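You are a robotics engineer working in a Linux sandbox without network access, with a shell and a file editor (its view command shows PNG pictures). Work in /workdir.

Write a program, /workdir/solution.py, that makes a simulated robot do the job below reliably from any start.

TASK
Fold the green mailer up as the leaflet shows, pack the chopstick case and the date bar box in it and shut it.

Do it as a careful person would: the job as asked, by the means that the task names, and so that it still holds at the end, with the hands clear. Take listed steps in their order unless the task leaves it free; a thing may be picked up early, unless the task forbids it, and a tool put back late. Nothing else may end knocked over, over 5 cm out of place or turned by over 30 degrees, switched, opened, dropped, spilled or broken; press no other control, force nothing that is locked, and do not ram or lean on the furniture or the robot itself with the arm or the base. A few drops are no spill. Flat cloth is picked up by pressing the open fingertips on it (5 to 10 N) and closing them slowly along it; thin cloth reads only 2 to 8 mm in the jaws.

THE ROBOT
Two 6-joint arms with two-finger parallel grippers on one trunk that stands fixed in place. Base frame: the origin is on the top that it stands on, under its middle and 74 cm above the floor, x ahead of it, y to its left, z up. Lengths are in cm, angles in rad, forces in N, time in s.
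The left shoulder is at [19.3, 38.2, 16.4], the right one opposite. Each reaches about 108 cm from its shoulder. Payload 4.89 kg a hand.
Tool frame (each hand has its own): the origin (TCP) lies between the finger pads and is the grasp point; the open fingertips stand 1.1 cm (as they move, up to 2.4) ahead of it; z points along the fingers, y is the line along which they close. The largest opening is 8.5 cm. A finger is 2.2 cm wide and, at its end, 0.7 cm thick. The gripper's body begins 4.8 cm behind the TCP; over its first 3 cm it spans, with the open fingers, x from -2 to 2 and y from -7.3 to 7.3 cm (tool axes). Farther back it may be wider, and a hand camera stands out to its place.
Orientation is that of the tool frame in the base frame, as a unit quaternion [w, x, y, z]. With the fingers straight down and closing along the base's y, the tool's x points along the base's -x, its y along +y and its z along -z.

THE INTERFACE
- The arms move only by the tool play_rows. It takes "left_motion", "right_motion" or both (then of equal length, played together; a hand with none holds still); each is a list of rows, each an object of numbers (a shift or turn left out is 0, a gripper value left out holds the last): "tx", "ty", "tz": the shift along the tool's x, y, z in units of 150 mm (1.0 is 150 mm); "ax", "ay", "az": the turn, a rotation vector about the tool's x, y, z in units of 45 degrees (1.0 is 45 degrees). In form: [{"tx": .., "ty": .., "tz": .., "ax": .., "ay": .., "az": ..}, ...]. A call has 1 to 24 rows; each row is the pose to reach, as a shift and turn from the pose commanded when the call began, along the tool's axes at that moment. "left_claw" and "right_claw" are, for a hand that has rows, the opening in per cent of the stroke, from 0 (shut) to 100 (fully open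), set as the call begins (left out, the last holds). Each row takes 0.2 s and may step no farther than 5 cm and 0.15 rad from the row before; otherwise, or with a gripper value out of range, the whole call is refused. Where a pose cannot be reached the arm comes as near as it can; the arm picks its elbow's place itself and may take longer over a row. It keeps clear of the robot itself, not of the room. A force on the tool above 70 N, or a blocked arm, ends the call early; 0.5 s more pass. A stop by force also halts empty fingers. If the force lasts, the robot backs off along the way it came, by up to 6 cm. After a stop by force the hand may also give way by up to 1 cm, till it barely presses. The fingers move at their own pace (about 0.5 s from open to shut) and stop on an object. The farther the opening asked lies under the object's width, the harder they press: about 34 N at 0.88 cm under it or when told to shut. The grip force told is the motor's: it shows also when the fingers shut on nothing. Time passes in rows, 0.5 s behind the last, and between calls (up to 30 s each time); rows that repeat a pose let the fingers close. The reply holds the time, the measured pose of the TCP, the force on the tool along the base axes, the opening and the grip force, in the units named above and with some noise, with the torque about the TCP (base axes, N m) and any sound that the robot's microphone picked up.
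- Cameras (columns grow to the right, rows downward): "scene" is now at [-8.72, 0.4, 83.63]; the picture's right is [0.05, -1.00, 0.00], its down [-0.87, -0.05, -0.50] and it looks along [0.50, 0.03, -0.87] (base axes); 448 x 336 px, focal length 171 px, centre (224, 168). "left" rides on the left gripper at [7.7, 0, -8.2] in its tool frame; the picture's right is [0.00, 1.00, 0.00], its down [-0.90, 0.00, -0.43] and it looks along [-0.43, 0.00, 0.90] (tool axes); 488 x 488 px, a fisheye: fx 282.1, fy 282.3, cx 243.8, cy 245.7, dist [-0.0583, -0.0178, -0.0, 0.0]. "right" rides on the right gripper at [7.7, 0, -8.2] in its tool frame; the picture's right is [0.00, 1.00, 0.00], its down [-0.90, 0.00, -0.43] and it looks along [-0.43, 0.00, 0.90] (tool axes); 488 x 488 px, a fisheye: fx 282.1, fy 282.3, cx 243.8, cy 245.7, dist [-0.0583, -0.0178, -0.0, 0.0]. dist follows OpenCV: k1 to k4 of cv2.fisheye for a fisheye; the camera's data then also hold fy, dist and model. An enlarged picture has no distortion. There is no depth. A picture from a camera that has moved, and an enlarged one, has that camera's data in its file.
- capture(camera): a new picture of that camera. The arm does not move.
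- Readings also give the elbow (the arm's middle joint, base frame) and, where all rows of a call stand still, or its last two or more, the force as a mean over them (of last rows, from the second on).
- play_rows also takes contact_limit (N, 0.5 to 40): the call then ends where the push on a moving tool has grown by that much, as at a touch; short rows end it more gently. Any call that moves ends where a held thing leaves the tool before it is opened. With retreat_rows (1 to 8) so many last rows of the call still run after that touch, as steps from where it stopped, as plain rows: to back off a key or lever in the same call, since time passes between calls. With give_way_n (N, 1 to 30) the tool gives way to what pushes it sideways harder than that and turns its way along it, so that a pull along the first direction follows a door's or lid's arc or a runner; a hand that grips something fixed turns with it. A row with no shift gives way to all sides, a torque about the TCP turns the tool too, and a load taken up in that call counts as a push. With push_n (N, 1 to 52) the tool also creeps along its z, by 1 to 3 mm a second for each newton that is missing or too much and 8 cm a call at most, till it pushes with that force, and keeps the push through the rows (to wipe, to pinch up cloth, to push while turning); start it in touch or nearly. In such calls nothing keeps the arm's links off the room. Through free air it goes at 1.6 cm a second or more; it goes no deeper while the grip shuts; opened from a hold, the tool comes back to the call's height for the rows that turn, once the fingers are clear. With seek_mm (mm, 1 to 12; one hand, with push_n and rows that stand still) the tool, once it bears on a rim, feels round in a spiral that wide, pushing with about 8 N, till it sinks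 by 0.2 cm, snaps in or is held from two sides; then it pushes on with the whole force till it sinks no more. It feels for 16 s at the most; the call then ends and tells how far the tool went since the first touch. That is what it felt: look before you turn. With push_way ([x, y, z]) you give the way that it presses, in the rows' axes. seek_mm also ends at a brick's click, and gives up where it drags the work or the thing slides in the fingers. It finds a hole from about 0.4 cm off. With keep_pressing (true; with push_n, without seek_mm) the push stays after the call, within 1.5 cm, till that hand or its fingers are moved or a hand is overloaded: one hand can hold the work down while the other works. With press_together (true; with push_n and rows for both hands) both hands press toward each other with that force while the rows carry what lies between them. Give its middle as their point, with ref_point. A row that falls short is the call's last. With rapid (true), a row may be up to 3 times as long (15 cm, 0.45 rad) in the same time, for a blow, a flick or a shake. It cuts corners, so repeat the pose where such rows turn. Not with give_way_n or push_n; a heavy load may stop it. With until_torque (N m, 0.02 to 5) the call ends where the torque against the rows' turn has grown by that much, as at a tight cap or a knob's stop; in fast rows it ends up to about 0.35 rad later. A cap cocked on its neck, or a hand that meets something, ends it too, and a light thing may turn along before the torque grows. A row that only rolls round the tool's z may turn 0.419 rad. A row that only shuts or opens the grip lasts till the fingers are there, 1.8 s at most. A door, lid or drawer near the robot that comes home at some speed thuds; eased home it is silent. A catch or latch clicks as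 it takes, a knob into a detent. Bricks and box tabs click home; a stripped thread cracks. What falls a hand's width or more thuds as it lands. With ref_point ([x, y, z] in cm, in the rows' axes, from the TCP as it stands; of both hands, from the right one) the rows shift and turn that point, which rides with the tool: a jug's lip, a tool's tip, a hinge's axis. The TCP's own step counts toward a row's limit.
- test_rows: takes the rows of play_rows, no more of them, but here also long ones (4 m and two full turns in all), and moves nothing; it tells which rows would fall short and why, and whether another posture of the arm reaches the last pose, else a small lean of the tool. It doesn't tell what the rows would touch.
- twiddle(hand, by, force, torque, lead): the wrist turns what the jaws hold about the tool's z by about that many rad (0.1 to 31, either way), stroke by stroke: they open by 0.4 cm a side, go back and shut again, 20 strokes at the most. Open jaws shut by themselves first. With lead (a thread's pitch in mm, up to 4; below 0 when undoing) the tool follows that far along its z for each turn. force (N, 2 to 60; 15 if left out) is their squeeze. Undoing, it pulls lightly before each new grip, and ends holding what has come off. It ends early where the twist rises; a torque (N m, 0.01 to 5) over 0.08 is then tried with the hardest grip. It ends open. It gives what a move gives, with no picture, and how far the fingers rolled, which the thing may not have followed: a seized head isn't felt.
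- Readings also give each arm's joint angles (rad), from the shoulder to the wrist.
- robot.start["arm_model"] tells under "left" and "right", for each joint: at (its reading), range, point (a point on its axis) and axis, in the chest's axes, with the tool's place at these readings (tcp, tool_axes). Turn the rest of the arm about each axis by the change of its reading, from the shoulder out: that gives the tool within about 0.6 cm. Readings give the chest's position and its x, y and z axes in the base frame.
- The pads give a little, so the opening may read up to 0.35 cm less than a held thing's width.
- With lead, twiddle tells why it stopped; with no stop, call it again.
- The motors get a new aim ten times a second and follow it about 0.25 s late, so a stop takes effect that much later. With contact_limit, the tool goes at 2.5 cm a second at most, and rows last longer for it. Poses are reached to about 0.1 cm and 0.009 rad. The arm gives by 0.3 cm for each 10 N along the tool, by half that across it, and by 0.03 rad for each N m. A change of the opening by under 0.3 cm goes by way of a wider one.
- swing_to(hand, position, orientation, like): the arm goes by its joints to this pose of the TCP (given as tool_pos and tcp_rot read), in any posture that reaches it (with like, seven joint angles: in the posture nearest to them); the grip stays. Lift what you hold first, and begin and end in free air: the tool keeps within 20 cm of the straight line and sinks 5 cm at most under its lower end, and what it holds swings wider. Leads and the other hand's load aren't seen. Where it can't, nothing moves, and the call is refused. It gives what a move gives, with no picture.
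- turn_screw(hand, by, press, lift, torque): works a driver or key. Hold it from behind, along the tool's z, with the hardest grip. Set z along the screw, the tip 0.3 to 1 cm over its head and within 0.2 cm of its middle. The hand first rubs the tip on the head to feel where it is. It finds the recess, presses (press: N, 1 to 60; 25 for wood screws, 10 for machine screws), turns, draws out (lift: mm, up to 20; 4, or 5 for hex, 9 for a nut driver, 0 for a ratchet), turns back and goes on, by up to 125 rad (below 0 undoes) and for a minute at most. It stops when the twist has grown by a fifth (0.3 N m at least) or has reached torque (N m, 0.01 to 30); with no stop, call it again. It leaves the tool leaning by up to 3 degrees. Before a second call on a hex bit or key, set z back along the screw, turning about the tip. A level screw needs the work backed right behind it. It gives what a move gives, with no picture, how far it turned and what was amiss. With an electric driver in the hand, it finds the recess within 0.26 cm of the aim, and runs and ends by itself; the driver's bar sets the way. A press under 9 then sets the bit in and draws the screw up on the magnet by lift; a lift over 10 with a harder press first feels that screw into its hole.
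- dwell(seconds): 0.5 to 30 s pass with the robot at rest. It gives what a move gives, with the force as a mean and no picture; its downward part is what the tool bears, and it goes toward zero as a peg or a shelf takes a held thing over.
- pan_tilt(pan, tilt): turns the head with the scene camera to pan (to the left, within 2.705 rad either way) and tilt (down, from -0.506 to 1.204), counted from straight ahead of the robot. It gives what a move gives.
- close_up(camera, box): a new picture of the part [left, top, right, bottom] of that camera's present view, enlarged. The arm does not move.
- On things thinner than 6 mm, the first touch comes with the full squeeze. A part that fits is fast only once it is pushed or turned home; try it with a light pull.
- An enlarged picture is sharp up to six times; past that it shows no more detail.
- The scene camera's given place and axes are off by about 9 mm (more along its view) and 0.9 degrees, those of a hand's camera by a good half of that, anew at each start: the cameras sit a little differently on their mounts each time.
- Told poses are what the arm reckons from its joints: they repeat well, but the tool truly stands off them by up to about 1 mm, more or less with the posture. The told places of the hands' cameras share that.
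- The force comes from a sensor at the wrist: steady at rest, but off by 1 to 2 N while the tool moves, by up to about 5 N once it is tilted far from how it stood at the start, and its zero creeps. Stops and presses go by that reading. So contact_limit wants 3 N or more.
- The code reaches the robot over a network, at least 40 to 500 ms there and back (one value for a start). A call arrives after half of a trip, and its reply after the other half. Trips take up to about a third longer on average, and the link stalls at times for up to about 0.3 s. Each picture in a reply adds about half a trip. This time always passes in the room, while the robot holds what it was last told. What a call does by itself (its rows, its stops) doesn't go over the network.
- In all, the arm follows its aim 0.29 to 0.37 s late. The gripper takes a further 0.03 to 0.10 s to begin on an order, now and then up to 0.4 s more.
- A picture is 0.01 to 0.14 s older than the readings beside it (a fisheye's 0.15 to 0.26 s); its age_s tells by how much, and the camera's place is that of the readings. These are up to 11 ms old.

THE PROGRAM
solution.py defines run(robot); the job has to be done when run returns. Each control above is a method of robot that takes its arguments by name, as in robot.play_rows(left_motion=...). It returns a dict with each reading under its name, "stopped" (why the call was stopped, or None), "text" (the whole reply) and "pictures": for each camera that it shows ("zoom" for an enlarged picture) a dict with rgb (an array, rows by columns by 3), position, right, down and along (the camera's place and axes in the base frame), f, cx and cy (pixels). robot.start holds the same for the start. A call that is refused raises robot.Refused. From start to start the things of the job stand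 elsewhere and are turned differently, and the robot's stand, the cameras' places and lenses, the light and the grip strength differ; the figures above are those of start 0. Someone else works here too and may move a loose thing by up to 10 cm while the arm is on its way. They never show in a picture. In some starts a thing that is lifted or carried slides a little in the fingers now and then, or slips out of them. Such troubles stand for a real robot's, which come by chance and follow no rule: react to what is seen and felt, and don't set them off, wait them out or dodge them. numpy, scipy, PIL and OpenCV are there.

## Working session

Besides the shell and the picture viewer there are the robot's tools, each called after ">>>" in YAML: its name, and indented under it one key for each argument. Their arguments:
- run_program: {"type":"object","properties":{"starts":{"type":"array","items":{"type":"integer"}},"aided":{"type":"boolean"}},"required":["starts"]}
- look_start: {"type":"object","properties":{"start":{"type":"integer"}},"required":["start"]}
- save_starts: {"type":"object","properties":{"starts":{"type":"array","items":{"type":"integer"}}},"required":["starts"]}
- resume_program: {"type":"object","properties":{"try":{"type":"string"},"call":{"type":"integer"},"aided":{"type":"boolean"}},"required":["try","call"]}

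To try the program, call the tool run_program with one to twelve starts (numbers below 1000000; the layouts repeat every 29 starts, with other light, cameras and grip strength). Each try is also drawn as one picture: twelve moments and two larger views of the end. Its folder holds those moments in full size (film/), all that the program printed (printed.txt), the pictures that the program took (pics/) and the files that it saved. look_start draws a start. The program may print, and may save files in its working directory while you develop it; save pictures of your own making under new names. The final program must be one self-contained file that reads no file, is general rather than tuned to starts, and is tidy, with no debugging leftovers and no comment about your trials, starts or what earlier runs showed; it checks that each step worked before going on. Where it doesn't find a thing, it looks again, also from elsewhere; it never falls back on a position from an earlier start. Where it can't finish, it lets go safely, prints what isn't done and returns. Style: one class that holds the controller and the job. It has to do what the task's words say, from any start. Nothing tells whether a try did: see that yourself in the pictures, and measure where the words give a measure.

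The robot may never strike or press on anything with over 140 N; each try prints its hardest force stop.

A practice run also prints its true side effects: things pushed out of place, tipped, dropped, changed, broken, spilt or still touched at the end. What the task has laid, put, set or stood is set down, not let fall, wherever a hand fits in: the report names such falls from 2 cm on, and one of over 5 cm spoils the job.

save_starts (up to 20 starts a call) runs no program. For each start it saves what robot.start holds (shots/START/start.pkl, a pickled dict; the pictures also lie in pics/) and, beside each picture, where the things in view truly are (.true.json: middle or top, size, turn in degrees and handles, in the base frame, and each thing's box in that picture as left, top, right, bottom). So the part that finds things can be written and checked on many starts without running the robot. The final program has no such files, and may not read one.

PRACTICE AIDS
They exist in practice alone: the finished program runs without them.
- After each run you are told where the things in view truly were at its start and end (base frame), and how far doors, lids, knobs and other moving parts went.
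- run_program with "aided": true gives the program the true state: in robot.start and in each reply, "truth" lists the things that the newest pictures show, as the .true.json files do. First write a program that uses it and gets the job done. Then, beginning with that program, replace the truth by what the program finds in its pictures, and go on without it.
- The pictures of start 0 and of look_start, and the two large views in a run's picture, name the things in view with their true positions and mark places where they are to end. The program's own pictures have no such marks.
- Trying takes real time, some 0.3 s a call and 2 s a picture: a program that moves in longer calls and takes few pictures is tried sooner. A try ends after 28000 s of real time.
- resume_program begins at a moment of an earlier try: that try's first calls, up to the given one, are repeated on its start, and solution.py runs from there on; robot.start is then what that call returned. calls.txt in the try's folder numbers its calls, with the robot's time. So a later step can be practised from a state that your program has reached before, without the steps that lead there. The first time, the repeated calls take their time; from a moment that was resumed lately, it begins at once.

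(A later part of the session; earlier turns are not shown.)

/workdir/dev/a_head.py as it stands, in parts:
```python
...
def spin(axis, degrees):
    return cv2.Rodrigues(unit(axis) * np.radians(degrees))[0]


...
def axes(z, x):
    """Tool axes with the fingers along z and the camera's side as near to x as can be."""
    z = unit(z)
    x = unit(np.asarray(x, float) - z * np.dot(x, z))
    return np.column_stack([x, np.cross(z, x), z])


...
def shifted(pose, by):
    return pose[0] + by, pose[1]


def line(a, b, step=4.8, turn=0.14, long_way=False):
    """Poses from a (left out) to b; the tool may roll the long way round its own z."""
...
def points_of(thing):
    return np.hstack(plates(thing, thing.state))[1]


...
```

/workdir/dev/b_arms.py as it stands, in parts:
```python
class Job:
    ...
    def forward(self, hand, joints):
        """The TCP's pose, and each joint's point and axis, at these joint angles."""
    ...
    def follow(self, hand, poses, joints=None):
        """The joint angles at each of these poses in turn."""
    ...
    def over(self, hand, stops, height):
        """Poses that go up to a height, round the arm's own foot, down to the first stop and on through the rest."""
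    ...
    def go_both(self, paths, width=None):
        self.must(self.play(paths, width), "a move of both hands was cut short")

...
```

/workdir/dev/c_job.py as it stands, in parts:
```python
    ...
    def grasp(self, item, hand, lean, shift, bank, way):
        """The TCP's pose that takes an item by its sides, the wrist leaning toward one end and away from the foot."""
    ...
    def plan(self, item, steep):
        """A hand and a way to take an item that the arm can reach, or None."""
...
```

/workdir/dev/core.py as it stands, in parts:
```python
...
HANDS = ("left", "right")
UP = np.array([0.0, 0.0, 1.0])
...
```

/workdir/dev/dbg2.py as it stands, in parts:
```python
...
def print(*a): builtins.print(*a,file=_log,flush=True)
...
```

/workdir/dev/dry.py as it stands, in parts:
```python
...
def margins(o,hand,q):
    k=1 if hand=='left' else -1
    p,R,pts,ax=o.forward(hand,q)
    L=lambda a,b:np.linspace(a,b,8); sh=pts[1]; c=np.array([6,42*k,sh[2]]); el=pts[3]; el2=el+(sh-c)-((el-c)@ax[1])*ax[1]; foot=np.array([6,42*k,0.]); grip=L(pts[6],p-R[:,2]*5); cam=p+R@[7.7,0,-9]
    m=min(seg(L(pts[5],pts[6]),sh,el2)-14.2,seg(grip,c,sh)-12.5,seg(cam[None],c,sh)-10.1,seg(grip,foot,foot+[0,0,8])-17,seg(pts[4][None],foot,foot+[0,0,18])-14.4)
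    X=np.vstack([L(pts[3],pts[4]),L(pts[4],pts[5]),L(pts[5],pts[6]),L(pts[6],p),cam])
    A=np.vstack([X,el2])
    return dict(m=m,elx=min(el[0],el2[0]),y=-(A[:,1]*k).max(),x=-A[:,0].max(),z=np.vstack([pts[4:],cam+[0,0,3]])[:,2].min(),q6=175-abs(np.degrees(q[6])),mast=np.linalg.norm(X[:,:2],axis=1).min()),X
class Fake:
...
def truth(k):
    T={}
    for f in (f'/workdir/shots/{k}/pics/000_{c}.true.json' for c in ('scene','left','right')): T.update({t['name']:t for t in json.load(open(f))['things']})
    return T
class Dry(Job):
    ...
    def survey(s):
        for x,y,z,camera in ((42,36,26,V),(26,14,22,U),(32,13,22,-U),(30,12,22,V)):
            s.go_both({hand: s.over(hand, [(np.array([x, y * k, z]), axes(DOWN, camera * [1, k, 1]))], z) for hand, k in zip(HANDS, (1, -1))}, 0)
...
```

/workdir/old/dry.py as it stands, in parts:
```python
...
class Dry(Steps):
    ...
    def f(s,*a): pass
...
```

```bash
cd /workdir; cat dev/dbg2.py; echo ------; cat dev/dry.py; echo ------; cat tmp/d8.py; echo -----; cat dev/mk.sh dev/last.sh dev/build.py
```

```text
import os, builtins, pickle, traceback
np.set_printoptions(precision=2,suppress=True,linewidth=220)
_log=open('log.txt','w')
def print(*a): builtins.print(*a,file=_log,flush=True)
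START=int(os.getcwd().split('start')[-1].split('_')[0]) if 'start' in os.getcwd() else -1
NAMES={'front':'front wall','back':'back wall','lid':'lid','flap':'tuck flap'}
for _s,_n in ((1,'right'),(-1,'left')):
    for _k,_v in (('front ear','front ear'),('back ear','back ear'),('wing','lid wing'),('outer','outer wall'),('top','wall top'),('inner','inner wall')): NAMES[_k,_s]=_n+' '+_v
def short(k): return k if isinstance(k,str) else ''.join(w[0] for w in k[0].split())+'+-'[k[1]<0]
class Dbg(Job):
    aided=False; keep=True
    def __init__(s,robot,resume=None):
        s.aided='truth' in robot.start
        if resume:
            robot.start.update(robot.dwell(seconds=0.5)); robot.start.setdefault('pictures',{'scene':None}); robot.start['pictures'].setdefault('scene',None); robot.start['arm_model']=resume['model']
        super().__init__(robot); s.T={}; s.n=0; s.calls=0
        if resume:
            s.mounts=resume['mounts']; s.folds.update(resume['folds']); s.table_front=resume['front']; s.head=s.snap('scene'); s.bar.state.update(resume['bar']); s.case.state.update(resume['case'])
    def save(s,tag):
        s.wait(0.5); print('SAVE',tag,'t=%.1f'%s.reply['clock'])
        open('state_%s.txt'%tag,'w').write(repr(dict(model=s.model,mounts={k:float(v) for k,v in s.mounts.items()},folds={k:float(v) for k,v in s.folds.items()},front=float(s.table_front),bar={k:float(v) for k,v in s.bar.state.items()},case={k:float(v) for k,v in s.case.state.items()})))
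    def note(s,stopped,short):
        if stopped and 'changed by as much' not in stopped: print('STOP',stopped[:110])
        known=('clock','stopped','text','pictures','truth','chest','head pan','left_','right_','left joints','right joints')
        for k,v in s.reply.items():
            if not k.startswith(known): print('  !!',k[:60],str(v)[:160])
    def got(s,r):
        if s.reply['clock']!=getattr(s,'tT',None): s.T={}
        s.tT=s.reply['clock']; s.T.update({t['name'].replace('green mailer ',''):t for t in r.get('truth',[])})
    def true(s): return {k:s.T[n]['now'] for k,n in NAMES.items() if n in s.T and 'now' in s.T[n]}
    def merr(s):
        m=s.T.get('green mailer')
        return 'err %s%s'%((s.local(np.array(m['centre']))[:2]*-1).round(2),'%.1f'%wrap(s.folds['yaw']-m['yaw'])+(' tilt %d'%m['tilt'] if m['tilt'] else '')) if m else ''
    def its(s): return ' '.join('%s %s %d%s'%(n[0],s.local(np.array(t['centre'])).round(1),wrap(t['yaw']-s.folds['yaw'],180),' tilt%d'%t['tilt'] if t.get('tilt') else '') for n,t in s.T.items() if n in ('chopstick case','date bar box') and np.abs(s.local(np.array(t['centre'])))[0]<14)
    def tell(s,cam='scene'):
        if not s.aided or QUIET: return
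        s.snap(cam); print('  t=%.0f'%s.reply['clock'],s.merr(),' '.join('%s:%.0f'%(short(k),v) for k,v in s.true().items() if abs(v-s.folds[k])>4),s.its())
    def dump(s,kind,**d):
        s.n+=1
        if s.keep:
            d['views']=[{k:v for k,v in x.items() if k!='shades'} for x in d['views']]
            pickle.dump(dict(d,mounts=s.mounts,T=s.T,folds=dict(s.folds)),open('%s%02d.pkl'%(kind,s.n),'wb'))
    def looked(s,views,believed,creases,agreed,lost):
        s.dump('look',views=views,believed=dict(believed),creases=creases); tr=s.true()
        print('LOOK%d t=%.0f'%(s.n,s.reply['clock']),'%.1f %.1f %.1f'%tuple(s.folds[k] for k in PLACE),s.merr(),'ag %.2f'%agreed,'LOST'*lost,s.counts[-3:],' '.join('%s:%.0f/%s'%(short(k),s.folds[k],'%.0f'%tr[k] if k in tr else '') for k in NAMES if k in creases or abs(tr.get(k,s.folds[k])-s.folds[k])>5),s.its())
    def found(s,item,views,tag):
        s.dump('item',views=views,item=item.name,state=dict(item.state)); t=s.T.get(item.name[4:]); st=item.state
        print('ITEM%d t=%.0f'%(s.n,s.reply['clock']),item.colour,tag,'%.1f %.1f %.0f'%(st['x'],st['y'],st['yaw']),'err %.2f %.2f %.1f'%(st['x']-t['centre'][0],st['y']-t['centre'][1],wrap(st['yaw']-t['yaw'],180)) if t else '',s.counts)
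    def f(s,h,tag=''):
        p,R=s.pose(h); w=s.opening(h)
        print(tag,h[0],s.local(p+R@tip(w)).round(1),'F',s.push(h).round(0),'w',w)
QUIET=False
def run(robot):
    b=Dbg(robot,RESUME)
    try: main(b,robot); print('END t=%.0f'%b.reply['clock'])
    except Exception as e:
        print('FAILED',repr(e),[f.name+':%d'%f.lineno for f in traceback.extract_tb(e.__traceback__)][1:]); b.f('left'); b.f('right'); b.tell()
RESUME=None
------
import pickle, inspect, json, sys, numpy as np
sys.path.insert(0,'/workdir/dev'); import build
exec(build.final())
np.set_printoptions(precision=1,suppress=True,linewidth=200)
def seg(X,a,c):
    t=np.clip((X-a)@(c-a)/((c-a)@(c-a)),0,1); return np.linalg.norm(X-a-t[:,None]*(c-a),axis=1).min()
def margins(o,hand,q):
    k=1 if hand=='left' else -1
    p,R,pts,ax=o.forward(hand,q)
    L=lambda a,b:np.linspace(a,b,8); sh=pts[1]; c=np.array([6,42*k,sh[2]]); el=pts[3]; el2=el+(sh-c)-((el-c)@ax[1])*ax[1]; foot=np.array([6,42*k,0.]); grip=L(pts[6],p-R[:,2]*5); cam=p+R@[7.7,0,-9]
    m=min(seg(L(pts[5],pts[6]),sh,el2)-14.2,seg(grip,c,sh)-12.5,seg(cam[None],c,sh)-10.1,seg(grip,foot,foot+[0,0,8])-17,seg(pts[4][None],foot,foot+[0,0,18])-14.4)
    X=np.vstack([L(pts[3],pts[4]),L(pts[4],pts[5]),L(pts[5],pts[6]),L(pts[6],p),cam])
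    A=np.vstack([X,el2])
    return dict(m=m,elx=min(el[0],el2[0]),y=-(A[:,1]*k).max(),x=-A[:,0].max(),z=np.vstack([pts[4:],cam+[0,0,3]])[:,2].min(),q6=175-abs(np.degrees(q[6])),mast=np.linalg.norm(X[:,:2],axis=1).min()),X
class Fake:
    class Refused(Exception): pass
    def __init__(s,k):
        s.start=pickle.load(open(f'/workdir/shots/{k}/start.pkl','rb')); s.o=Job(s.start and s); s.cmd=dict(s.o.aim); s.q={h:np.array(s.start[h+'_joint angles']) for h in HANDS}
        s.w={h:8.5 for h in HANDS}; s.t=0; s.log={}; s.X={h:margins(s.o,h,s.q[h])[1] for h in HANDS}
    def rep(s):
        r={'clock':s.t,'stopped':None,'text':'every row is in reach'}
        for h in HANDS:
            x,y,z,w=Rotation.from_matrix(s.cmd[h][1]).as_quat()
            r.update({h+'_tool_pos':s.cmd[h][0],h+'_tcp_rot':[w,x,y,z],h+'_contact_force':[0,0,0],h+'_ft_torque':[0,0,0],h+'_gripper_width':s.w[h],h+'_joint angles':s.q[h]})
        return r
    def dwell(s,seconds): s.t+=seconds+.5; return s.rep()
    def play_rows(s,**a):
        names=[f.function for f in inspect.stack(0)][::-1]; i=max([j for j,n in enumerate(names) if n in ('main','work','erect','fill','shut')]); tag=names[i+1]
        if not s.log or not list(s.log)[-1].endswith(':'+tag): s.log[f'{len(s.log)}:{tag}']={}
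        D=s.log[list(s.log)[-1]]; c0=dict(s.cmd); n=0
        for h in HANDS:
            if h+'_claw' in a: s.w[h]=a[h+'_claw']*.085
        for j in range(24):
            for h in HANDS:
                rows=a.get(h+'_motion') or []
                if j>=len(rows): continue
                n=j+1; r=rows[j]; p,R=c0[h]
                s.cmd[h]=(p+R@np.array([r['tx'],r['ty'],r['tz']])*15,R@Rotation.from_rotvec(np.array([r['ax'],r['ay'],r['az']])*np.pi/4).as_matrix())
                s.q[h]=s.o.follow(h,[s.cmd[h]],s.q[h])[0]; M,s.X[h]=margins(s.o,h,s.q[h])
                M['miss']=-np.linalg.norm(s.o.forward(h,s.q[h])[0]-s.cmd[h][0]); M['other']=np.linalg.norm(s.X['left'][:,None]-s.X['right'][None],axis=2).min()
                for k,v in M.items(): D[h[0]+'.'+k]=min(D.get(h[0]+'.'+k,1e9),v)
        s.t+=.2*n+.7; return s.rep()
    LIM=dict(m=1.5,elx=-17,y=-58,x=-62,z=7,q6=5,mast=11,miss=-.2,other=11)
    def report(s,full=False):
        for n,D in s.log.items():
            bad=' '.join('%s %.1f'%(k,v) for k,v in D.items() if full or v<s.LIM[k[2:]])
            if bad: print('  ',n,bad)
        print('   t',round(s.t))
    def test_rows(s,**a):
        (k,rows),=a.items(); h=k[:-7]; p,R=s.cmd[h]; q=s.q[h]; last=s.cmd[h]
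        for r in rows:
            pose=(p+R@np.array([r['tx'],r['ty'],r['tz']])*15,R@Rotation.from_rotvec(np.array([r['ax'],r['ay'],r['az']])*np.pi/4).as_matrix())
            q=s.o.follow(h,line(last,pose),q)[-1]; last=pose; M=margins(s.o,h,q)[0]
            if M['m']<0 or M['mast']<9.5 or np.degrees(q[3])>163.5 or np.linalg.norm(s.o.forward(h,q)[0]-pose[0])>.3: return {'text':'fall short'}
        return {'text':'ok'}
    def pan_tilt(s,**a): return s.rep()
def truth(k):
    T={}
    for f in (f'/workdir/shots/{k}/pics/000_{c}.true.json' for c in ('scene','left','right')): T.update({t['name']:t for t in json.load(open(f))['things']})
    return T
class Dry(Job):
    def __init__(s,r,k):
        super().__init__(r); s.T=truth(k)
        for th,n in ((s.mailer,'green mailer'),(s.bar,'date bar box'),(s.case,'chopstick case')):
            if n in s.T: th.state.update(zip(PLACE,(*s.T[n]['centre'][:2],s.T[n]['yaw'])))
        s.table_front=points_of(s.mailer)[:,0].max(); s.notes=[]
    def must(s,ok,what):
        if not ok and 'out of reach' in what: raise Trouble(what)
    def survey(s):
        for x,y,z,camera in ((42,36,26,V),(26,14,22,U),(32,13,22,-U),(30,12,22,V)):
            s.go_both({hand: s.over(hand, [(np.array([x, y * k, z]), axes(DOWN, camera * [1, k, 1]))], z) for hand, k in zip(HANDS, (1, -1))}, 0)
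    def find(s,item): pass
    def look(s,*a,**k): return 0
    def snap(s,c): return None
    def fit(s,*a): return 1
    def holds(s,*a): return True
    def move_aside(s,item,hand,style):
        s.notes.append((item.colour,np.array([item.state[k] for k in PLACE]),style[:3])); super().move_aside(item,hand,style); p=s.aim[hand][0]; item.state.update(x=p[0]-1,y=p[1],yaw=0)
------
exec(open('dev/dry.py').read())
for k in map(int,sys.argv[1:]):
    r=Fake(k); b=Dry(r,k)
    try: b.work()
    except Trouble as e: print('FAIL',e)
    print(k,b.notes); r.report()
-----
cd /workdir; python3 dev/build.py debug; date +%T
cd /workdir; date +%T; for D in $(ls -d runs/*/ | tail -${1:-1}); do echo $D; f=$(find $D -name log.txt); grep -v "^STOP stopped in row.*left the tool" $f | sed -e 's/: /:/g' -e "s/'//g" -e 's/, /,/g' -e 's/  */ /g' -e 's/\[ /[/g' -e 's/ \]/]/g' | cut -c1-${2:-200}; tail -1 $D/calls.txt; done
import re,sys,ast
src=''.join(open('/workdir/dev/'+f).read() for f in ('a_head.py','b_arms.py','c_job.py'))
def final(): return re.sub(r'(?m)^ *#D .*\n','',src)
def debug(): return re.sub(r'(?m)^( *)#D ',r'\1',src)
if __name__=='__main__':
    out=final() if sys.argv[1]=='final' else debug()+open('/workdir/dev/dbg2.py').read()+sys.stdin.read()
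    ast.parse(out); open('/workdir/solution.py','w').write(out); print(len(out.splitlines()),'lines')
```

```bash
cd /workdir; cat old/steps.py 2>/dev/null | head -150 || ls old; ls old
```

```text
CARD = 0.3
GIVE = 0.035
PACK_LEAN = 25
HALF_U, HALF_V, WALL, LID = 10.33, 6.4, 6.7, 12.5
U, V = np.array([1.0, 0.0, 0.0]), np.array([0.0, 1.0, 0.0])


class Trouble(Exception):
    """A step did not come out as it should."""


def arc(a, b, step):
    return np.radians(np.linspace(a, b, int(np.ceil(abs(b - a) / step)) + 1))


def leaning(u, v, camera):
    """Tool axes with the wrist leaning by these degrees toward u and v."""
    return axes(-np.array([np.tan(np.radians(u)), np.tan(np.radians(v)), 1.0]), camera)


class Steps(Job):
    def hand(self, side):
        """The hand on this side (+1 or -1 along u) of the mailer."""
        return HANDS[int(side * np.sin(self.place[2]) < 0)]

    def must(self, done, what):
        if not done:
            raise Trouble(what)

    def run(self, hand, poses, width=None):
        self.must(self.play({hand: list(poses)}, None if width is None else {hand: width}), "a move was cut short")

    def reach(self, hand, pose, height=14.0, width=None):
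        self.must(self.hop(hand, pose, height, width), "a move was cut short")

    def wait(self, seconds):
        self.reply = self.robot.dwell(seconds=seconds)

    def push(self, hand):
        return self.frame.T @ self.force(hand)

    def rise(self, hand, height, width=None):
        p, R = self.aim[hand]
        self.run(hand, [(np.r_[p[:2], max(p[2], height)], R)], width)

    def park(self, side):
        self.reach(self.hand(side), self.tool((22 * side, -8, 14), axes(DOWN, side * U)))

    def hold_down(self, hand, u, v, camera, width, force=26.0, height=14.0):
        R, tip = axes(DOWN, camera), (0, 0, tip_ahead(width))
        self.reach(hand, self.tool((u, v, CARD + 0.6), R, tip), height, width)
        idle = self.push(hand)[2]
        self.must(self.move(hand, self.tool((u, v, CARD - 0.04 * force), R, tip), step=0.28), "the press was cut short")
        self.must(self.push(hand)[2] - idle > 0.6 * force, "nothing is under the holding fingers")

    def pry(self, hand, hinge, out, length, force, top=60, height=14.0):
        """Lift a flat panel by the friction of the shut fingers on its edge."""
        R = axes(DOWN, out)
        at = lambda r, z: self.tool(np.asarray(hinge, float) + out * (r + 1.1) + UP * z, R)
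        self.reach(hand, at(length + 0.8, 0.5), height, 0)
        idle, r = self.push(hand) @ out, length - 0.1
        self.run(hand, [at(length + 0.75, 0.25), at(length + 0.6, 0.05), at(length + 0.4, -0.05), at(length + 0.15, -0.05), at(r, -0.05)])
        for _ in range(5):
            missing = force - (self.push(hand) @ out - idle)
            if abs(missing) < 0.15 * force:
                break
            r -= GIVE * missing
            self.run(hand, [at(r, -0.05)])
        self.must(abs(missing) < 0.3 * force, "the panel's edge was not felt")
        off = r + GIVE * (force - missing) - length
        self.place[:2] += (self.frame @ out)[:2] * off
        r -= off
        self.run(hand, [at(r * np.cos(a), r * np.sin(a) - 0.03) for a in np.radians([2, 5, 9, 14, 20, 27, 35, 43, 51, 60]) * top / 60])
        self.f(hand, 'pried off %.2f' % off)
        a = np.radians(top)
        self.run(hand, [at((length + 0.6) * np.cos(a), (length + 0.6) * np.sin(a)), at(length + 0.7, length * np.sin(a))])

    def handle(self, u, slope=0.0, wall=90.0, camera=-U):
        """The pinch on the front wall, with the base sloping up from the back crease."""
        b, w = np.radians([slope, wall])
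        along = np.array([0, -np.cos(w), np.sin(w)])
        return self.tool(np.array([u, HALF_V * (1 - 2 * np.cos(b)), 0.15 + 2 * HALF_V * np.sin(b)]) + 3.85 * along, axes(-along, camera))

    def pinch_front(self, side):
        hand, R = self.hand(side), axes(DOWN, side * U)
        pad = lambda a, gap=0.0: self.tool((4 * side, -HALF_V - WALL * np.cos(a) - 0.15 * np.sin(a) - gap + 2.5, min(WALL * np.sin(a) - 1.1, 4.0)), R, (0, 0, tip_ahead(5)))
        self.reach(hand, pad(np.radians(20), 0.6), 9.0, 5)
        self.run(hand, [pad(a) for a in arc(20, 70, 8)] + [self.handle(4 * side, camera=side * U)])
        self.run(hand, [self.aim[hand]] * 3, 0)

    def slide(self, side, place, slope=1.5):
        start, poses = self.place.copy(), []
        way = np.asarray(place, float) - start
        n = int(np.ceil(max(np.linalg.norm(way[:2]) / 1.2, abs(way[2]) / 0.04, 1)))
        for k in range(n + 1):
            self.place = start + way * k / n
            poses.append(self.handle(4 * side, slope, camera=side * U))
        self.run(self.hand(side), poses)

    def raise_back(self, side):
        grip, free = self.hand(side), self.hand(-side)
        handle = lambda slope: self.handle(4 * side, slope, camera=side * U)
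        self.run(grip, [handle(0)])
        self.hold_down(free, -5.5 * side, 10.4, V, 6)
        self.run(grip, [handle(a) for a in np.linspace(0, 76, 17)]); self.f(grip, 'base up'); self.truth()
        self.wait(3)
        self.run(grip, [handle(a) for a in np.linspace(76, 30, 8)]); self.f(grip, 'base 30')
        self.rise(free, 14); self.truth()
        self.slide(side, self.place + [8.5, 0, 0], 30)
        R = leaning(0, 25, -side * U)
        front = R[:, 1] * np.sign(-R[1, 1])

        def behind(angle, gap=0.0):
            a = np.radians(angle)
            return self.tool(np.array([-12.6 * side, HALF_V + 16 * np.cos(a) + 0.15 * np.sin(a), 0.15 + 16 * np.sin(a)]) - front * (0.75 + gap), R)
        self.reach(free, behind(16, 3.2), 20, 0)
        self.run(grip, [handle(a) for a in np.linspace(30, 0, 8)]); self.f(grip, 'base 0'); self.truth()
        self.run(free, [behind(16, g) for g in (2, 1, 0)]); self.f(free, 'behind')
        lid = np.linspace(16, 90, 18)
        slopes = np.interp(lid, [16, 30, 45, 65, 90], [0, 10, 25, 38, 45])
        self.must(self.play({free: [behind(a) for a in lid], grip: [handle(a) for a in slopes]}), "a move was cut short")
        self.f(grip, 'V'); self.f(free); self.truth()
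        self.wait(6)
        self.run(grip, [handle(a) for a in np.linspace(45, 1.5, 8)])
        self.run(free, [behind(a) for a in np.linspace(90, 52, 6)]); self.truth()
        p, R = self.aim[free]
        self.run(free, [(p + self.frame @ U * -9 * side, R)])

    def fold_front(self, side):
        hand, R = self.hand(side), axes(DOWN, -V)
        self.run(hand, [self.handle(4 * side, camera=side * U)])
        self.hold_down(self.hand(-side), -5 * side, 3, -V, 6, 26)
        self.run(hand, [self.aim[hand]] * 2, 5)

        def against(a):
            if a <= np.pi / 2:
                return self.tool((6 * side, -HALF_V - WALL * np.cos(a) - 0.15 * np.sin(a) - 1.1, WALL * np.sin(a) - 1.0), R)
            return self.tool((6 * side, -HALF_V - 5.7 * np.cos(a) - 0.15 * np.sin(a) - 1.1, 0.15 + 5.7 * np.sin(a) - 0.15 * np.cos(a)), R)
        self.reach(hand, against(np.radians(22)), 11, 0)
        self.run(hand, [against(a) for a in arc(22, 144, 10)]); self.f(hand, 'over'); self.truth()
        self.wait(8)
        self.run(hand, [against(a) for a in arc(144, 60, 15)])

    def tuck_ear(self, side, end):
        """Sweep an ear (end: -1 front, +1 back) round its crease till it lies against its wall."""
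        hand = self.hand(side)
        turns = [0, 30, 60, 90, 120, 145, 170]
        if end < 0:
            keys = [[84, 84, 84, 82, 76, 68, 64], [4.6] * 7, [0, 8, 15, 22, 25, 18, 10], [35, 33, 22, 5, -8, -18, -15]]
core.py
dbg.py
dry.py
eyes.py
steps.py
```

```bash
cd /workdir; time (python3 tmp/d8.py 0 18 > tmp/o1.txt 2>&1 & python3 tmp/d8.py 1 2 > tmp/o2.txt 2>&1; wait); cat tmp/o1.txt tmp/o2.txt; python3 - <<'E'
import sys; sys.path.insert(0,'dev')
exec(open('dev/dry.py').read())
for k in range(29):
    T=truth(k); print(k,*['%s (%.0f,%.0f,%.0f)'%(n[:5],*T[n]['centre'][:2],T[n]['yaw']) for n in ('green mailer','date bar box','chopstick case') if n in T])
E
```

```text
0 [('yellow', array([19.1, 33.5, 45. ]), (50, 1, 10)), ('red', array([ 20.5, -36.6, 145. ]), (40, 0.5, 10))]
   0:survey l.y -71.0
   3:fetch r.other 9.6 l.other 9.6
   4:raise_back l.elx -21.5 l.y -60.9
   5:fold_front l.other 9.2 r.other 9.2
   7:tuck_ears r.m 1.3
   9:tuck_ears l.m 1.3
   17:raise_side r.m 1.4
   28:fold_flap r.x -63.4
   30:fold_wings l.elx -20.9 l.x -73.5 r.elx -20.9 r.x -73.5
   31:park r.x -73.5 l.x -73.5
   32:tuck_flap l.elx -20.1 r.other 10.8
   33:park l.elx -19.7
   t 583
18 [('yellow', array([ 14.2,  24.2, 177. ]), (25, 0, 0))]
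   0:survey r.y -77.8
   1:ready l.m 0.0
   3:fetch r.q6 -1.5 r.other 6.0 l.other 7.3
   4:raise_back l.elx -21.5 l.y -60.9
   5:fold_front l.other 9.2 r.other 9.2
   7:tuck_ears r.m 1.3
   9:tuck_ears l.m 1.3
   17:raise_side r.m 1.4
   26:pack r.y -61.4
   28:fold_flap r.x -63.4
   30:fold_wings l.elx -20.9 l.x -73.5 r.elx -20.9 r.x -73.5
   31:park r.x -73.5 l.x -73.5
   32:tuck_flap l.elx -20.1 r.other 10.8
   33:park l.elx -19.7
   t 574
1 [('yellow', array([  5.6,  18.8, 151. ]), (25, 0, 0))]
   3:fetch r.q6 3.7 r.other 9.6 l.other 8.0
   4:raise_back l.elx -21.5 l.y -60.9
   5:fold_front l.other 9.2 r.other 9.2
   7:tuck_ears r.m 1.3
   9:tuck_ears l.m 1.3
   17:raise_side r.m 1.4
   28:fold_flap r.x -62.7
   30:fold_wings l.elx -21.8 l.x -73.5 r.elx -21.8 r.x -73.5
   31:park r.x -73.5 l.x -73.5
   32:tuck_flap l.elx -20.1 r.other 10.8
   33:park l.elx -19.7
   t 564
FAIL the date bar box is out of reach
2 []
   0:survey r.y -62.9
   t 15
0 green (25,2,79) date  (19,34,45) chops (20,-37,145)
1 green (23,-15,110) date  (6,19,151) chops (31,-47,152)
2 green (25,-4,110) date  (9,27,23) chops (22,-39,-6)
3 green (19,-3,117) date  (16,28,-5) chops (22,-38,79)
4 green (26,6,100) date  (26,36,27) chops (24,-32,32)
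5 green (26,-10,99) date  (16,26,117) chops (20,-44,-30)
6 green (24,-9,70) date  (17,28,-34) chops (23,-44,23)
7 green (21,-8,55) date  (2,28,3) chops (27,-37,98)
8 green (26,-7,83) date  (19,30,-35) chops (23,-41,131)
9 green (25,11,94) date  (26,46,144) chops (8,-23,-163)
10 green (23,8,82) date  (24,44,54) chops (6,-21,-78)
11 green (26,-7,113) date  (20,36,-131) chops (24,-38,165)
12 green (25,1,83) date  (29,42,20) chops (4,-28,166)
13 green (26,4,107) date  (5,26,28) chops (21,-37,30)
14 green (25,-12,98) date  (19,31,-180) chops (30,-53,125)
15 green (10,-17,-99) date  (20,-44,68) chops (24,13,-168)
16 green (22,2,72) date  (33,36,33) chops (14,-29,-35)
17 green (28,-9,64) date  (3,21,-24) chops (19,-42,93)
18 green (29,-6,125) date  (14,24,177) chops (34,-60,35)
19 green (25,6,96) date  (6,26,-160) chops (22,-34,121)
20 green (24,7,107) date  (20,39,98) chops (1,-23,-142)
21 green (26,7,76) date  (24,36,-160) chops (4,-21,-32)
22 green (26,-4,67) date  (14,26,20) chops (34,-40,-105)
23 green (12,-23,-94) date  (25,-52,32) chops (20,17,71)
24 green (24,3,106) date  (22,44,2) chops (18,-32,-108)
25 green (12,18,-99) date  (29,-9,-10) chops (28,49,2)
26 green (22,4,92) date  (32,34,55) chops (20,-33,-61)
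27 green (29,-5,67) date  (1,20,26) chops (28,-37,162)
28 green (24,-3,62) date  (22,37,86) chops (27,-38,-168)
real	0m7.054s
user	0m10.773s
sys	0m0.160s
```

```bash
cd /workdir; cat > tmp/dall.sh <<'E'
cd /workdir; python3 tmp/d8.py 0 1 2 3 4 5 6 7 8 9 10 11 12 > tmp/o1.txt 2>&1 & python3 tmp/d8.py 13 14 16 17 18 19 20 21 22 24 26 27 28 > tmp/o2.txt 2>&1; wait; cat tmp/o1.txt tmp/o2.txt | grep -v -E "raise_back|fold_front|tuck_ears|raise_side|fold_flap|fold_wings|3[0-9]:park|tuck_flap|   t |survey" | sed -e 's/array//g' -e 's/  */ /g'
E
time bash tmp/dall.sh
```

```text
0 [('yellow', ([19.1, 33.5, 45. ]), (50, 1, 10)), ('red', ([ 20.5, -36.6, 145. ]), (40, 0.5, 10))]
 3:fetch r.other 9.6 l.other 9.6
1 [('yellow', ([ 5.6, 18.8, 151. ]), (25, 0, 0))]
 3:fetch r.q6 3.7 r.other 9.6 l.other 8.0
FAIL the date bar box is out of reach
2 []
3 [('yellow', ([15.7, 28.4, -5. ]), (40, 0, 0)), ('red', ([ 22.5, -37.9, 79. ]), (40, 0, 0))]
 2:park l.elx -22.1
 3:fetch r.other 9.6 l.elx -18.2 l.other 9.0
4 [('red', ([ 24.5, -31.5, 32. ]), (25, 0, 0))]
 2:park l.elx -17.8
 3:fetch r.other 9.6 l.other 9.6
5 [('yellow', ([ 16. , 25.9, 117. ]), (25, 0, 0)), ('red', ([ 20.2, -43.5, -30. ]), (40, 0, 0))]
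 1:ready r.y -59.0
 3:fetch r.other 9.6 l.other 9.0
6 [('yellow', ([ 17.4, 27.6, -34. ]), (25, 0, 0))]
 2:park r.elx -24.4
 3:fetch r.elx -24.4 r.other 9.6 l.other 9.6
FAIL the date bar box is out of reach
7 []
8 [('yellow', ([ 19.4, 30.5, -35. ]), (25, 0, 0)), ('red', ([ 22.7, -41.1, 131. ]), (40, 0, 0))]
 1:ready r.m 1.5 r.y -59.2
 3:fetch r.other 9.6 l.other 9.6
9 [('red', ([ 8.2, -22.8, -163. ]), (40, 0, 0))]
 2:park l.elx -17.7
 3:fetch r.other 9.6 l.elx -17.7 l.other 9.6
FAIL the chopstick case is out of reach
10 []
11 [('yellow', ([ 19.5, 36.1, -131. ]), (50, 1, 10))]
 3:fetch r.other 9.6 l.other 8.5
FAIL the chopstick case is out of reach
12 []
FAIL the date bar box is out of reach
13 []
14 [('yellow', ([ 19.4, 31.2, -180. ]), (40, 0, 0))]
 3:fetch r.other 9.6 l.other 9.0
 26:pack r.y -64.0
16 [('red', ([ 13.5, -28.6, -35. ]), (60, 1, 16))]
 1:ready r.m 1.1
 2:park r.elx -19.3
 3:fetch r.elx -19.3 r.other 9.6 l.other 9.6
17 [('yellow', ([ 3.2, 21. , -24. ]), (25, 0, 0)), ('red', ([ 18.8, -42.3, 93. ]), (60, 1, 16))]
 1:ready l.m 1.0 r.m 0.5 r.y -72.2
 2:park r.elx -21.4
 3:fetch r.elx -21.4 r.other 9.6 l.other 9.6
18 [('yellow', ([ 14.2, 24.2, 177. ]), (25, 0, 0))]
 1:ready l.m 0.0
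 3:fetch r.q6 -1.5 r.other 6.0 l.other 7.3
 26:pack r.y -61.4
FAIL the date bar box is out of reach
19 []
20 [('yellow', ([20.3, 39. , 98. ]), (40, 0.5, 10)), ('red', ([ 1.2, -23.1, -142. ]), (40, 0, 0))]
 1:ready l.m 1.0 r.mast 11.0
 2:park l.elx -22.7
 3:fetch r.other 9.6 l.elx -21.4 l.other 9.5
FAIL the chopstick case is out of reach
21 []
22 [('yellow', ([14.2, 26.4, 20. ]), (40, 0.5, 10))]
 1:ready l.m 1.1
 2:park r.elx -21.5
 3:fetch r.elx -21.5 r.other 9.6 l.other 9.6
24 [('red', ([ 18. , -32.3, -108. ]), (25, 0, 0))]
 1:ready r.m 1.1 r.elx -17.1
 2:park l.elx -20.1
 3:fetch r.other 9.6 l.elx -18.1 l.other 9.5
26 [('yellow', ([31.7, 33.7, 55. ]), (25, 0, 0)), ('red', ([ 19.6, -33. , -61. ]), (40, 0.5, 10))]
 2:park l.elx -18.0
 3:fetch r.other 9.6 l.other 9.6
FAIL the date bar box is out of reach
27 []
28 [('yellow', ([21.8, 37.3, 86. ]), (40, 0.5, 10))]
 2:park r.elx -24.3
 3:fetch r.elx -24.3 r.other 9.6 l.other 9.6
real	0m31.062s
user	1m0.586s
sys	0m0.166s
```

```bash
cd /workdir; cat > tmp/s1.py <<'E'
exec(open('dev/dry.py').read())
def bad(b,hand,path):
    card=points_of(b.mailer); out={}
    for (p,R),q in zip(path,b.follow(hand,path)):
        M=margins(b,hand,q)[0]; M['miss']=-np.linalg.norm(b.forward(hand,q)[0]-p); M['q3']=163.5-np.degrees(q[3])
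        for k,v in M.items(): out[k]=min(out.get(k,1e9),v)
    return out
for k in map(int,sys.argv[1:]):
    r=Fake(k); b=Dry(r,k); b.survey()
    b.go_both({hand: b.over(hand, [(np.array([40, 38 * s, 24.0]), axes((-.5,0, -0.87), -U))], 24) for hand, s in zip(HANDS, (1, -1))})
    for it in (b.bar,b.case):
        if b.plan(it,True): continue
        print(k,it.colour,[round(it.state[j]) for j in PLACE])
        along=spin(UP,it.state['yaw'])@U
        for hand in HANDS:
            res=[]
            for way in (along,-along):
              for lean in (0,15,25,40,50,60,70):
                for bank in (-20,-10,0,10,20):
                  for shift in (0,1):
                    pose=b.grasp(it,hand,lean,shift,bank,way)
                    q=b.follow(hand,line(b.aim[hand],shifted(pose,UP*4))+[pose])[-1]
                    M=margins(b,hand,q)[0]; miss=np.linalg.norm(b.forward(hand,q)[0]-pose[0])
                    sc=min(M['m'],M['mast']-9.5,163.5-np.degrees(q[3]),M['elx']+21,10-50*miss)
                    res.append((sc,lean,bank,shift,int(np.degrees(np.arctan2(way[1],way[0]))),M['q6']))
            res.sort(reverse=True); print('   ',hand,' '.join('%.1f(l%d b%d s%d w%d q%d)'%x for x in res[:3]), '| easiest', ' '.join('%.1f(l%d b%d s%d w%d q%d)'%x for x in sorted([x for x in res if x[0]>0.7],key=lambda x:x[1]+1.5*abs(x[2])+8*x[3])[:2]))
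E
python3 tmp/s1.py 2 7 10 12 > tmp/o1.txt & python3 tmp/s1.py 13 19 21 27 > tmp/o2.txt; wait; cat tmp/o1.txt tmp/o2.txt
```

```text
Traceback (most recent call last):
  File "/workdir/tmp/s1.py", line 9, in <module>
    r=Fake(k); b=Dry(r,k); b.survey()
                           ~~~~~~~~^^
  File "<string>", line 71, in survey
  File "<string>", line 368, in go_both
  File "<string>", line 345, in play
  File "<string>", line 28, in play_rows
ValueError: max() iterable argument is empty
Traceback (most recent call last):
  File "/workdir/tmp/s1.py", line 9, in <module>
    r=Fake(k); b=Dry(r,k); b.survey()
                           ~~~~~~~~^^
  File "<string>", line 71, in survey
  File "<string>", line 368, in go_both
  File "<string>", line 345, in play
  File "<string>", line 28, in play_rows
ValueError: max() iterable argument is empty
```

```bash
cd /workdir; sed -i "s/i=max(\[j for j,n in enumerate(names) if n in ('main','work','erect','fill','shut')\])/i=max([0]+[j for j,n in enumerate(names) if n in ('main','work','erect','fill','shut')])/" dev/dry.py; python3 tmp/s1.py 2 7 10 12 > tmp/o1.txt & python3 tmp/s1.py 13 19 21 27 > tmp/o2.txt; wait; cat tmp/o1.txt tmp/o2.txt
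```

```text
2 yellow [9, 27, 23]
    left 2.8(l60 b20 s1 w-157 q125) 2.8(l70 b20 s1 w-157 q134) 2.7(l50 b20 s1 w-157 q115) | easiest 0.9(l0 b20 s0 w23 q109) 0.9(l0 b20 s0 w-157 q60)
    right 10.0(l15 b-20 s1 w23 q134) 10.0(l25 b-20 s0 w23 q139) 10.0(l25 b-20 s1 w23 q141) | easiest 5.5(l0 b0 s0 w23 q121) 5.5(l0 b0 s0 w-157 q-58)
7 yellow [2, 28, 3]
    left 2.7(l70 b20 s1 w-177 q15) 2.7(l60 b20 s1 w-177 q-138) 2.5(l50 b20 s1 w-177 q-129) | easiest 1.2(l15 b20 s1 w-177 q85) 0.8(l25 b20 s0 w-177 q91)
    right 10.0(l50 b-20 s0 w3 q130) 10.0(l40 b-20 s0 w3 q120) 10.0(l40 b-20 s1 w3 q122) | easiest 1.3(l0 b0 s0 w3 q95) 1.3(l0 b0 s0 w-177 q-84)
10 red [6, -21, -78]
    left 9.5(l15 b-20 s1 w-78 q162) 9.2(l25 b-20 s0 w-78 q159) 9.0(l25 b-20 s1 w-78 q160) | easiest 2.3(l0 b0 s0 w-78 q174) 2.3(l0 b0 s0 w102 q-4)
    right 6.7(l25 b20 s0 w102 q126) 6.7(l15 b20 s0 w102 q120) 6.2(l15 b20 s1 w102 q125) | easiest 3.2(l15 b0 s0 w102 q137) 4.5(l15 b0 s1 w102 q142)
12 red [4, -28, 166]
    left 10.0(l40 b-20 s0 w-14 q136) 10.0(l25 b-20 s1 w-14 q127) 10.0(l40 b-20 s1 w-14 q139) | easiest 2.5(l0 b0 s0 w166 q-71) 2.4(l0 b0 s0 w-14 q108)
    right 4.6(l70 b20 s1 w166 q138) 4.5(l60 b20 s1 w166 q131) 4.3(l70 b10 s1 w166 q147) | easiest 1.4(l0 b20 s1 w166 q74) 2.4(l40 b0 s1 w166 q128)
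13 yellow [5, 26, 28]
    left 4.8(l50 b20 s1 w-152 q124) 4.7(l70 b0 s1 w-152 q157) 4.7(l60 b10 s1 w-152 q140) | easiest 1.1(l0 b20 s0 w28 q97) 1.1(l0 b20 s0 w-152 q72)
    right 10.0(l25 b-20 s0 w28 q141) 10.0(l25 b-20 s1 w28 q143) 10.0(l40 b-20 s0 w28 q153) | easiest 3.3(l0 b0 s0 w-152 q-56) 3.3(l0 b0 s0 w28 q123)
19 yellow [6, 26, -160]
    left 3.5(l70 b20 s1 w-160 q136) 3.4(l60 b20 s1 w-160 q127) 3.3(l50 b20 s1 w-160 q118) | easiest 0.8(l0 b20 s0 w20 q105) 0.8(l0 b20 s0 w-160 q64)
    right 10.0(l25 b-20 s0 w20 q134) 10.0(l25 b-20 s1 w20 q135) 10.0(l40 b-20 s0 w20 q146) | easiest 4.2(l0 b0 s0 w20 q116) 4.2(l0 b0 s0 w-160 q-63)
21 red [4, -21, -32]
    left 10.0(l40 b-20 s1 w-32 q160) 10.0(l50 b-20 s0 w-32 q166) 10.0(l25 b-10 s1 w-32 q144) | easiest 1.7(l0 b0 s0 w-32 q127) 1.7(l0 b0 s0 w148 q-52)
    right 8.0(l40 b-10 s1 w148 q143) 7.8(l40 b-20 s1 w148 q151) 7.6(l50 b-10 s0 w148 q148) | easiest 1.2(l0 b10 s0 w-32 q86) 1.2(l0 b10 s0 w148 q83)
27 yellow [1, 20, 26]
    left 9.0(l50 b-20 s1 w-154 q159) 8.6(l40 b-10 s1 w-154 q140) 8.2(l50 b-20 s0 w-154 q157) | easiest 2.2(l0 b10 s0 w25 q83) 2.2(l0 b10 s0 w-154 q86)
    right 10.0(l50 b-20 s1 w25 q160) 10.0(l60 b-20 s0 w25 q169) 10.0(l50 b-10 s0 w25 q151) | easiest 1.4(l0 b0 s1 w25 q120) 4.8(l15 b0 s0 w25 q125)
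```

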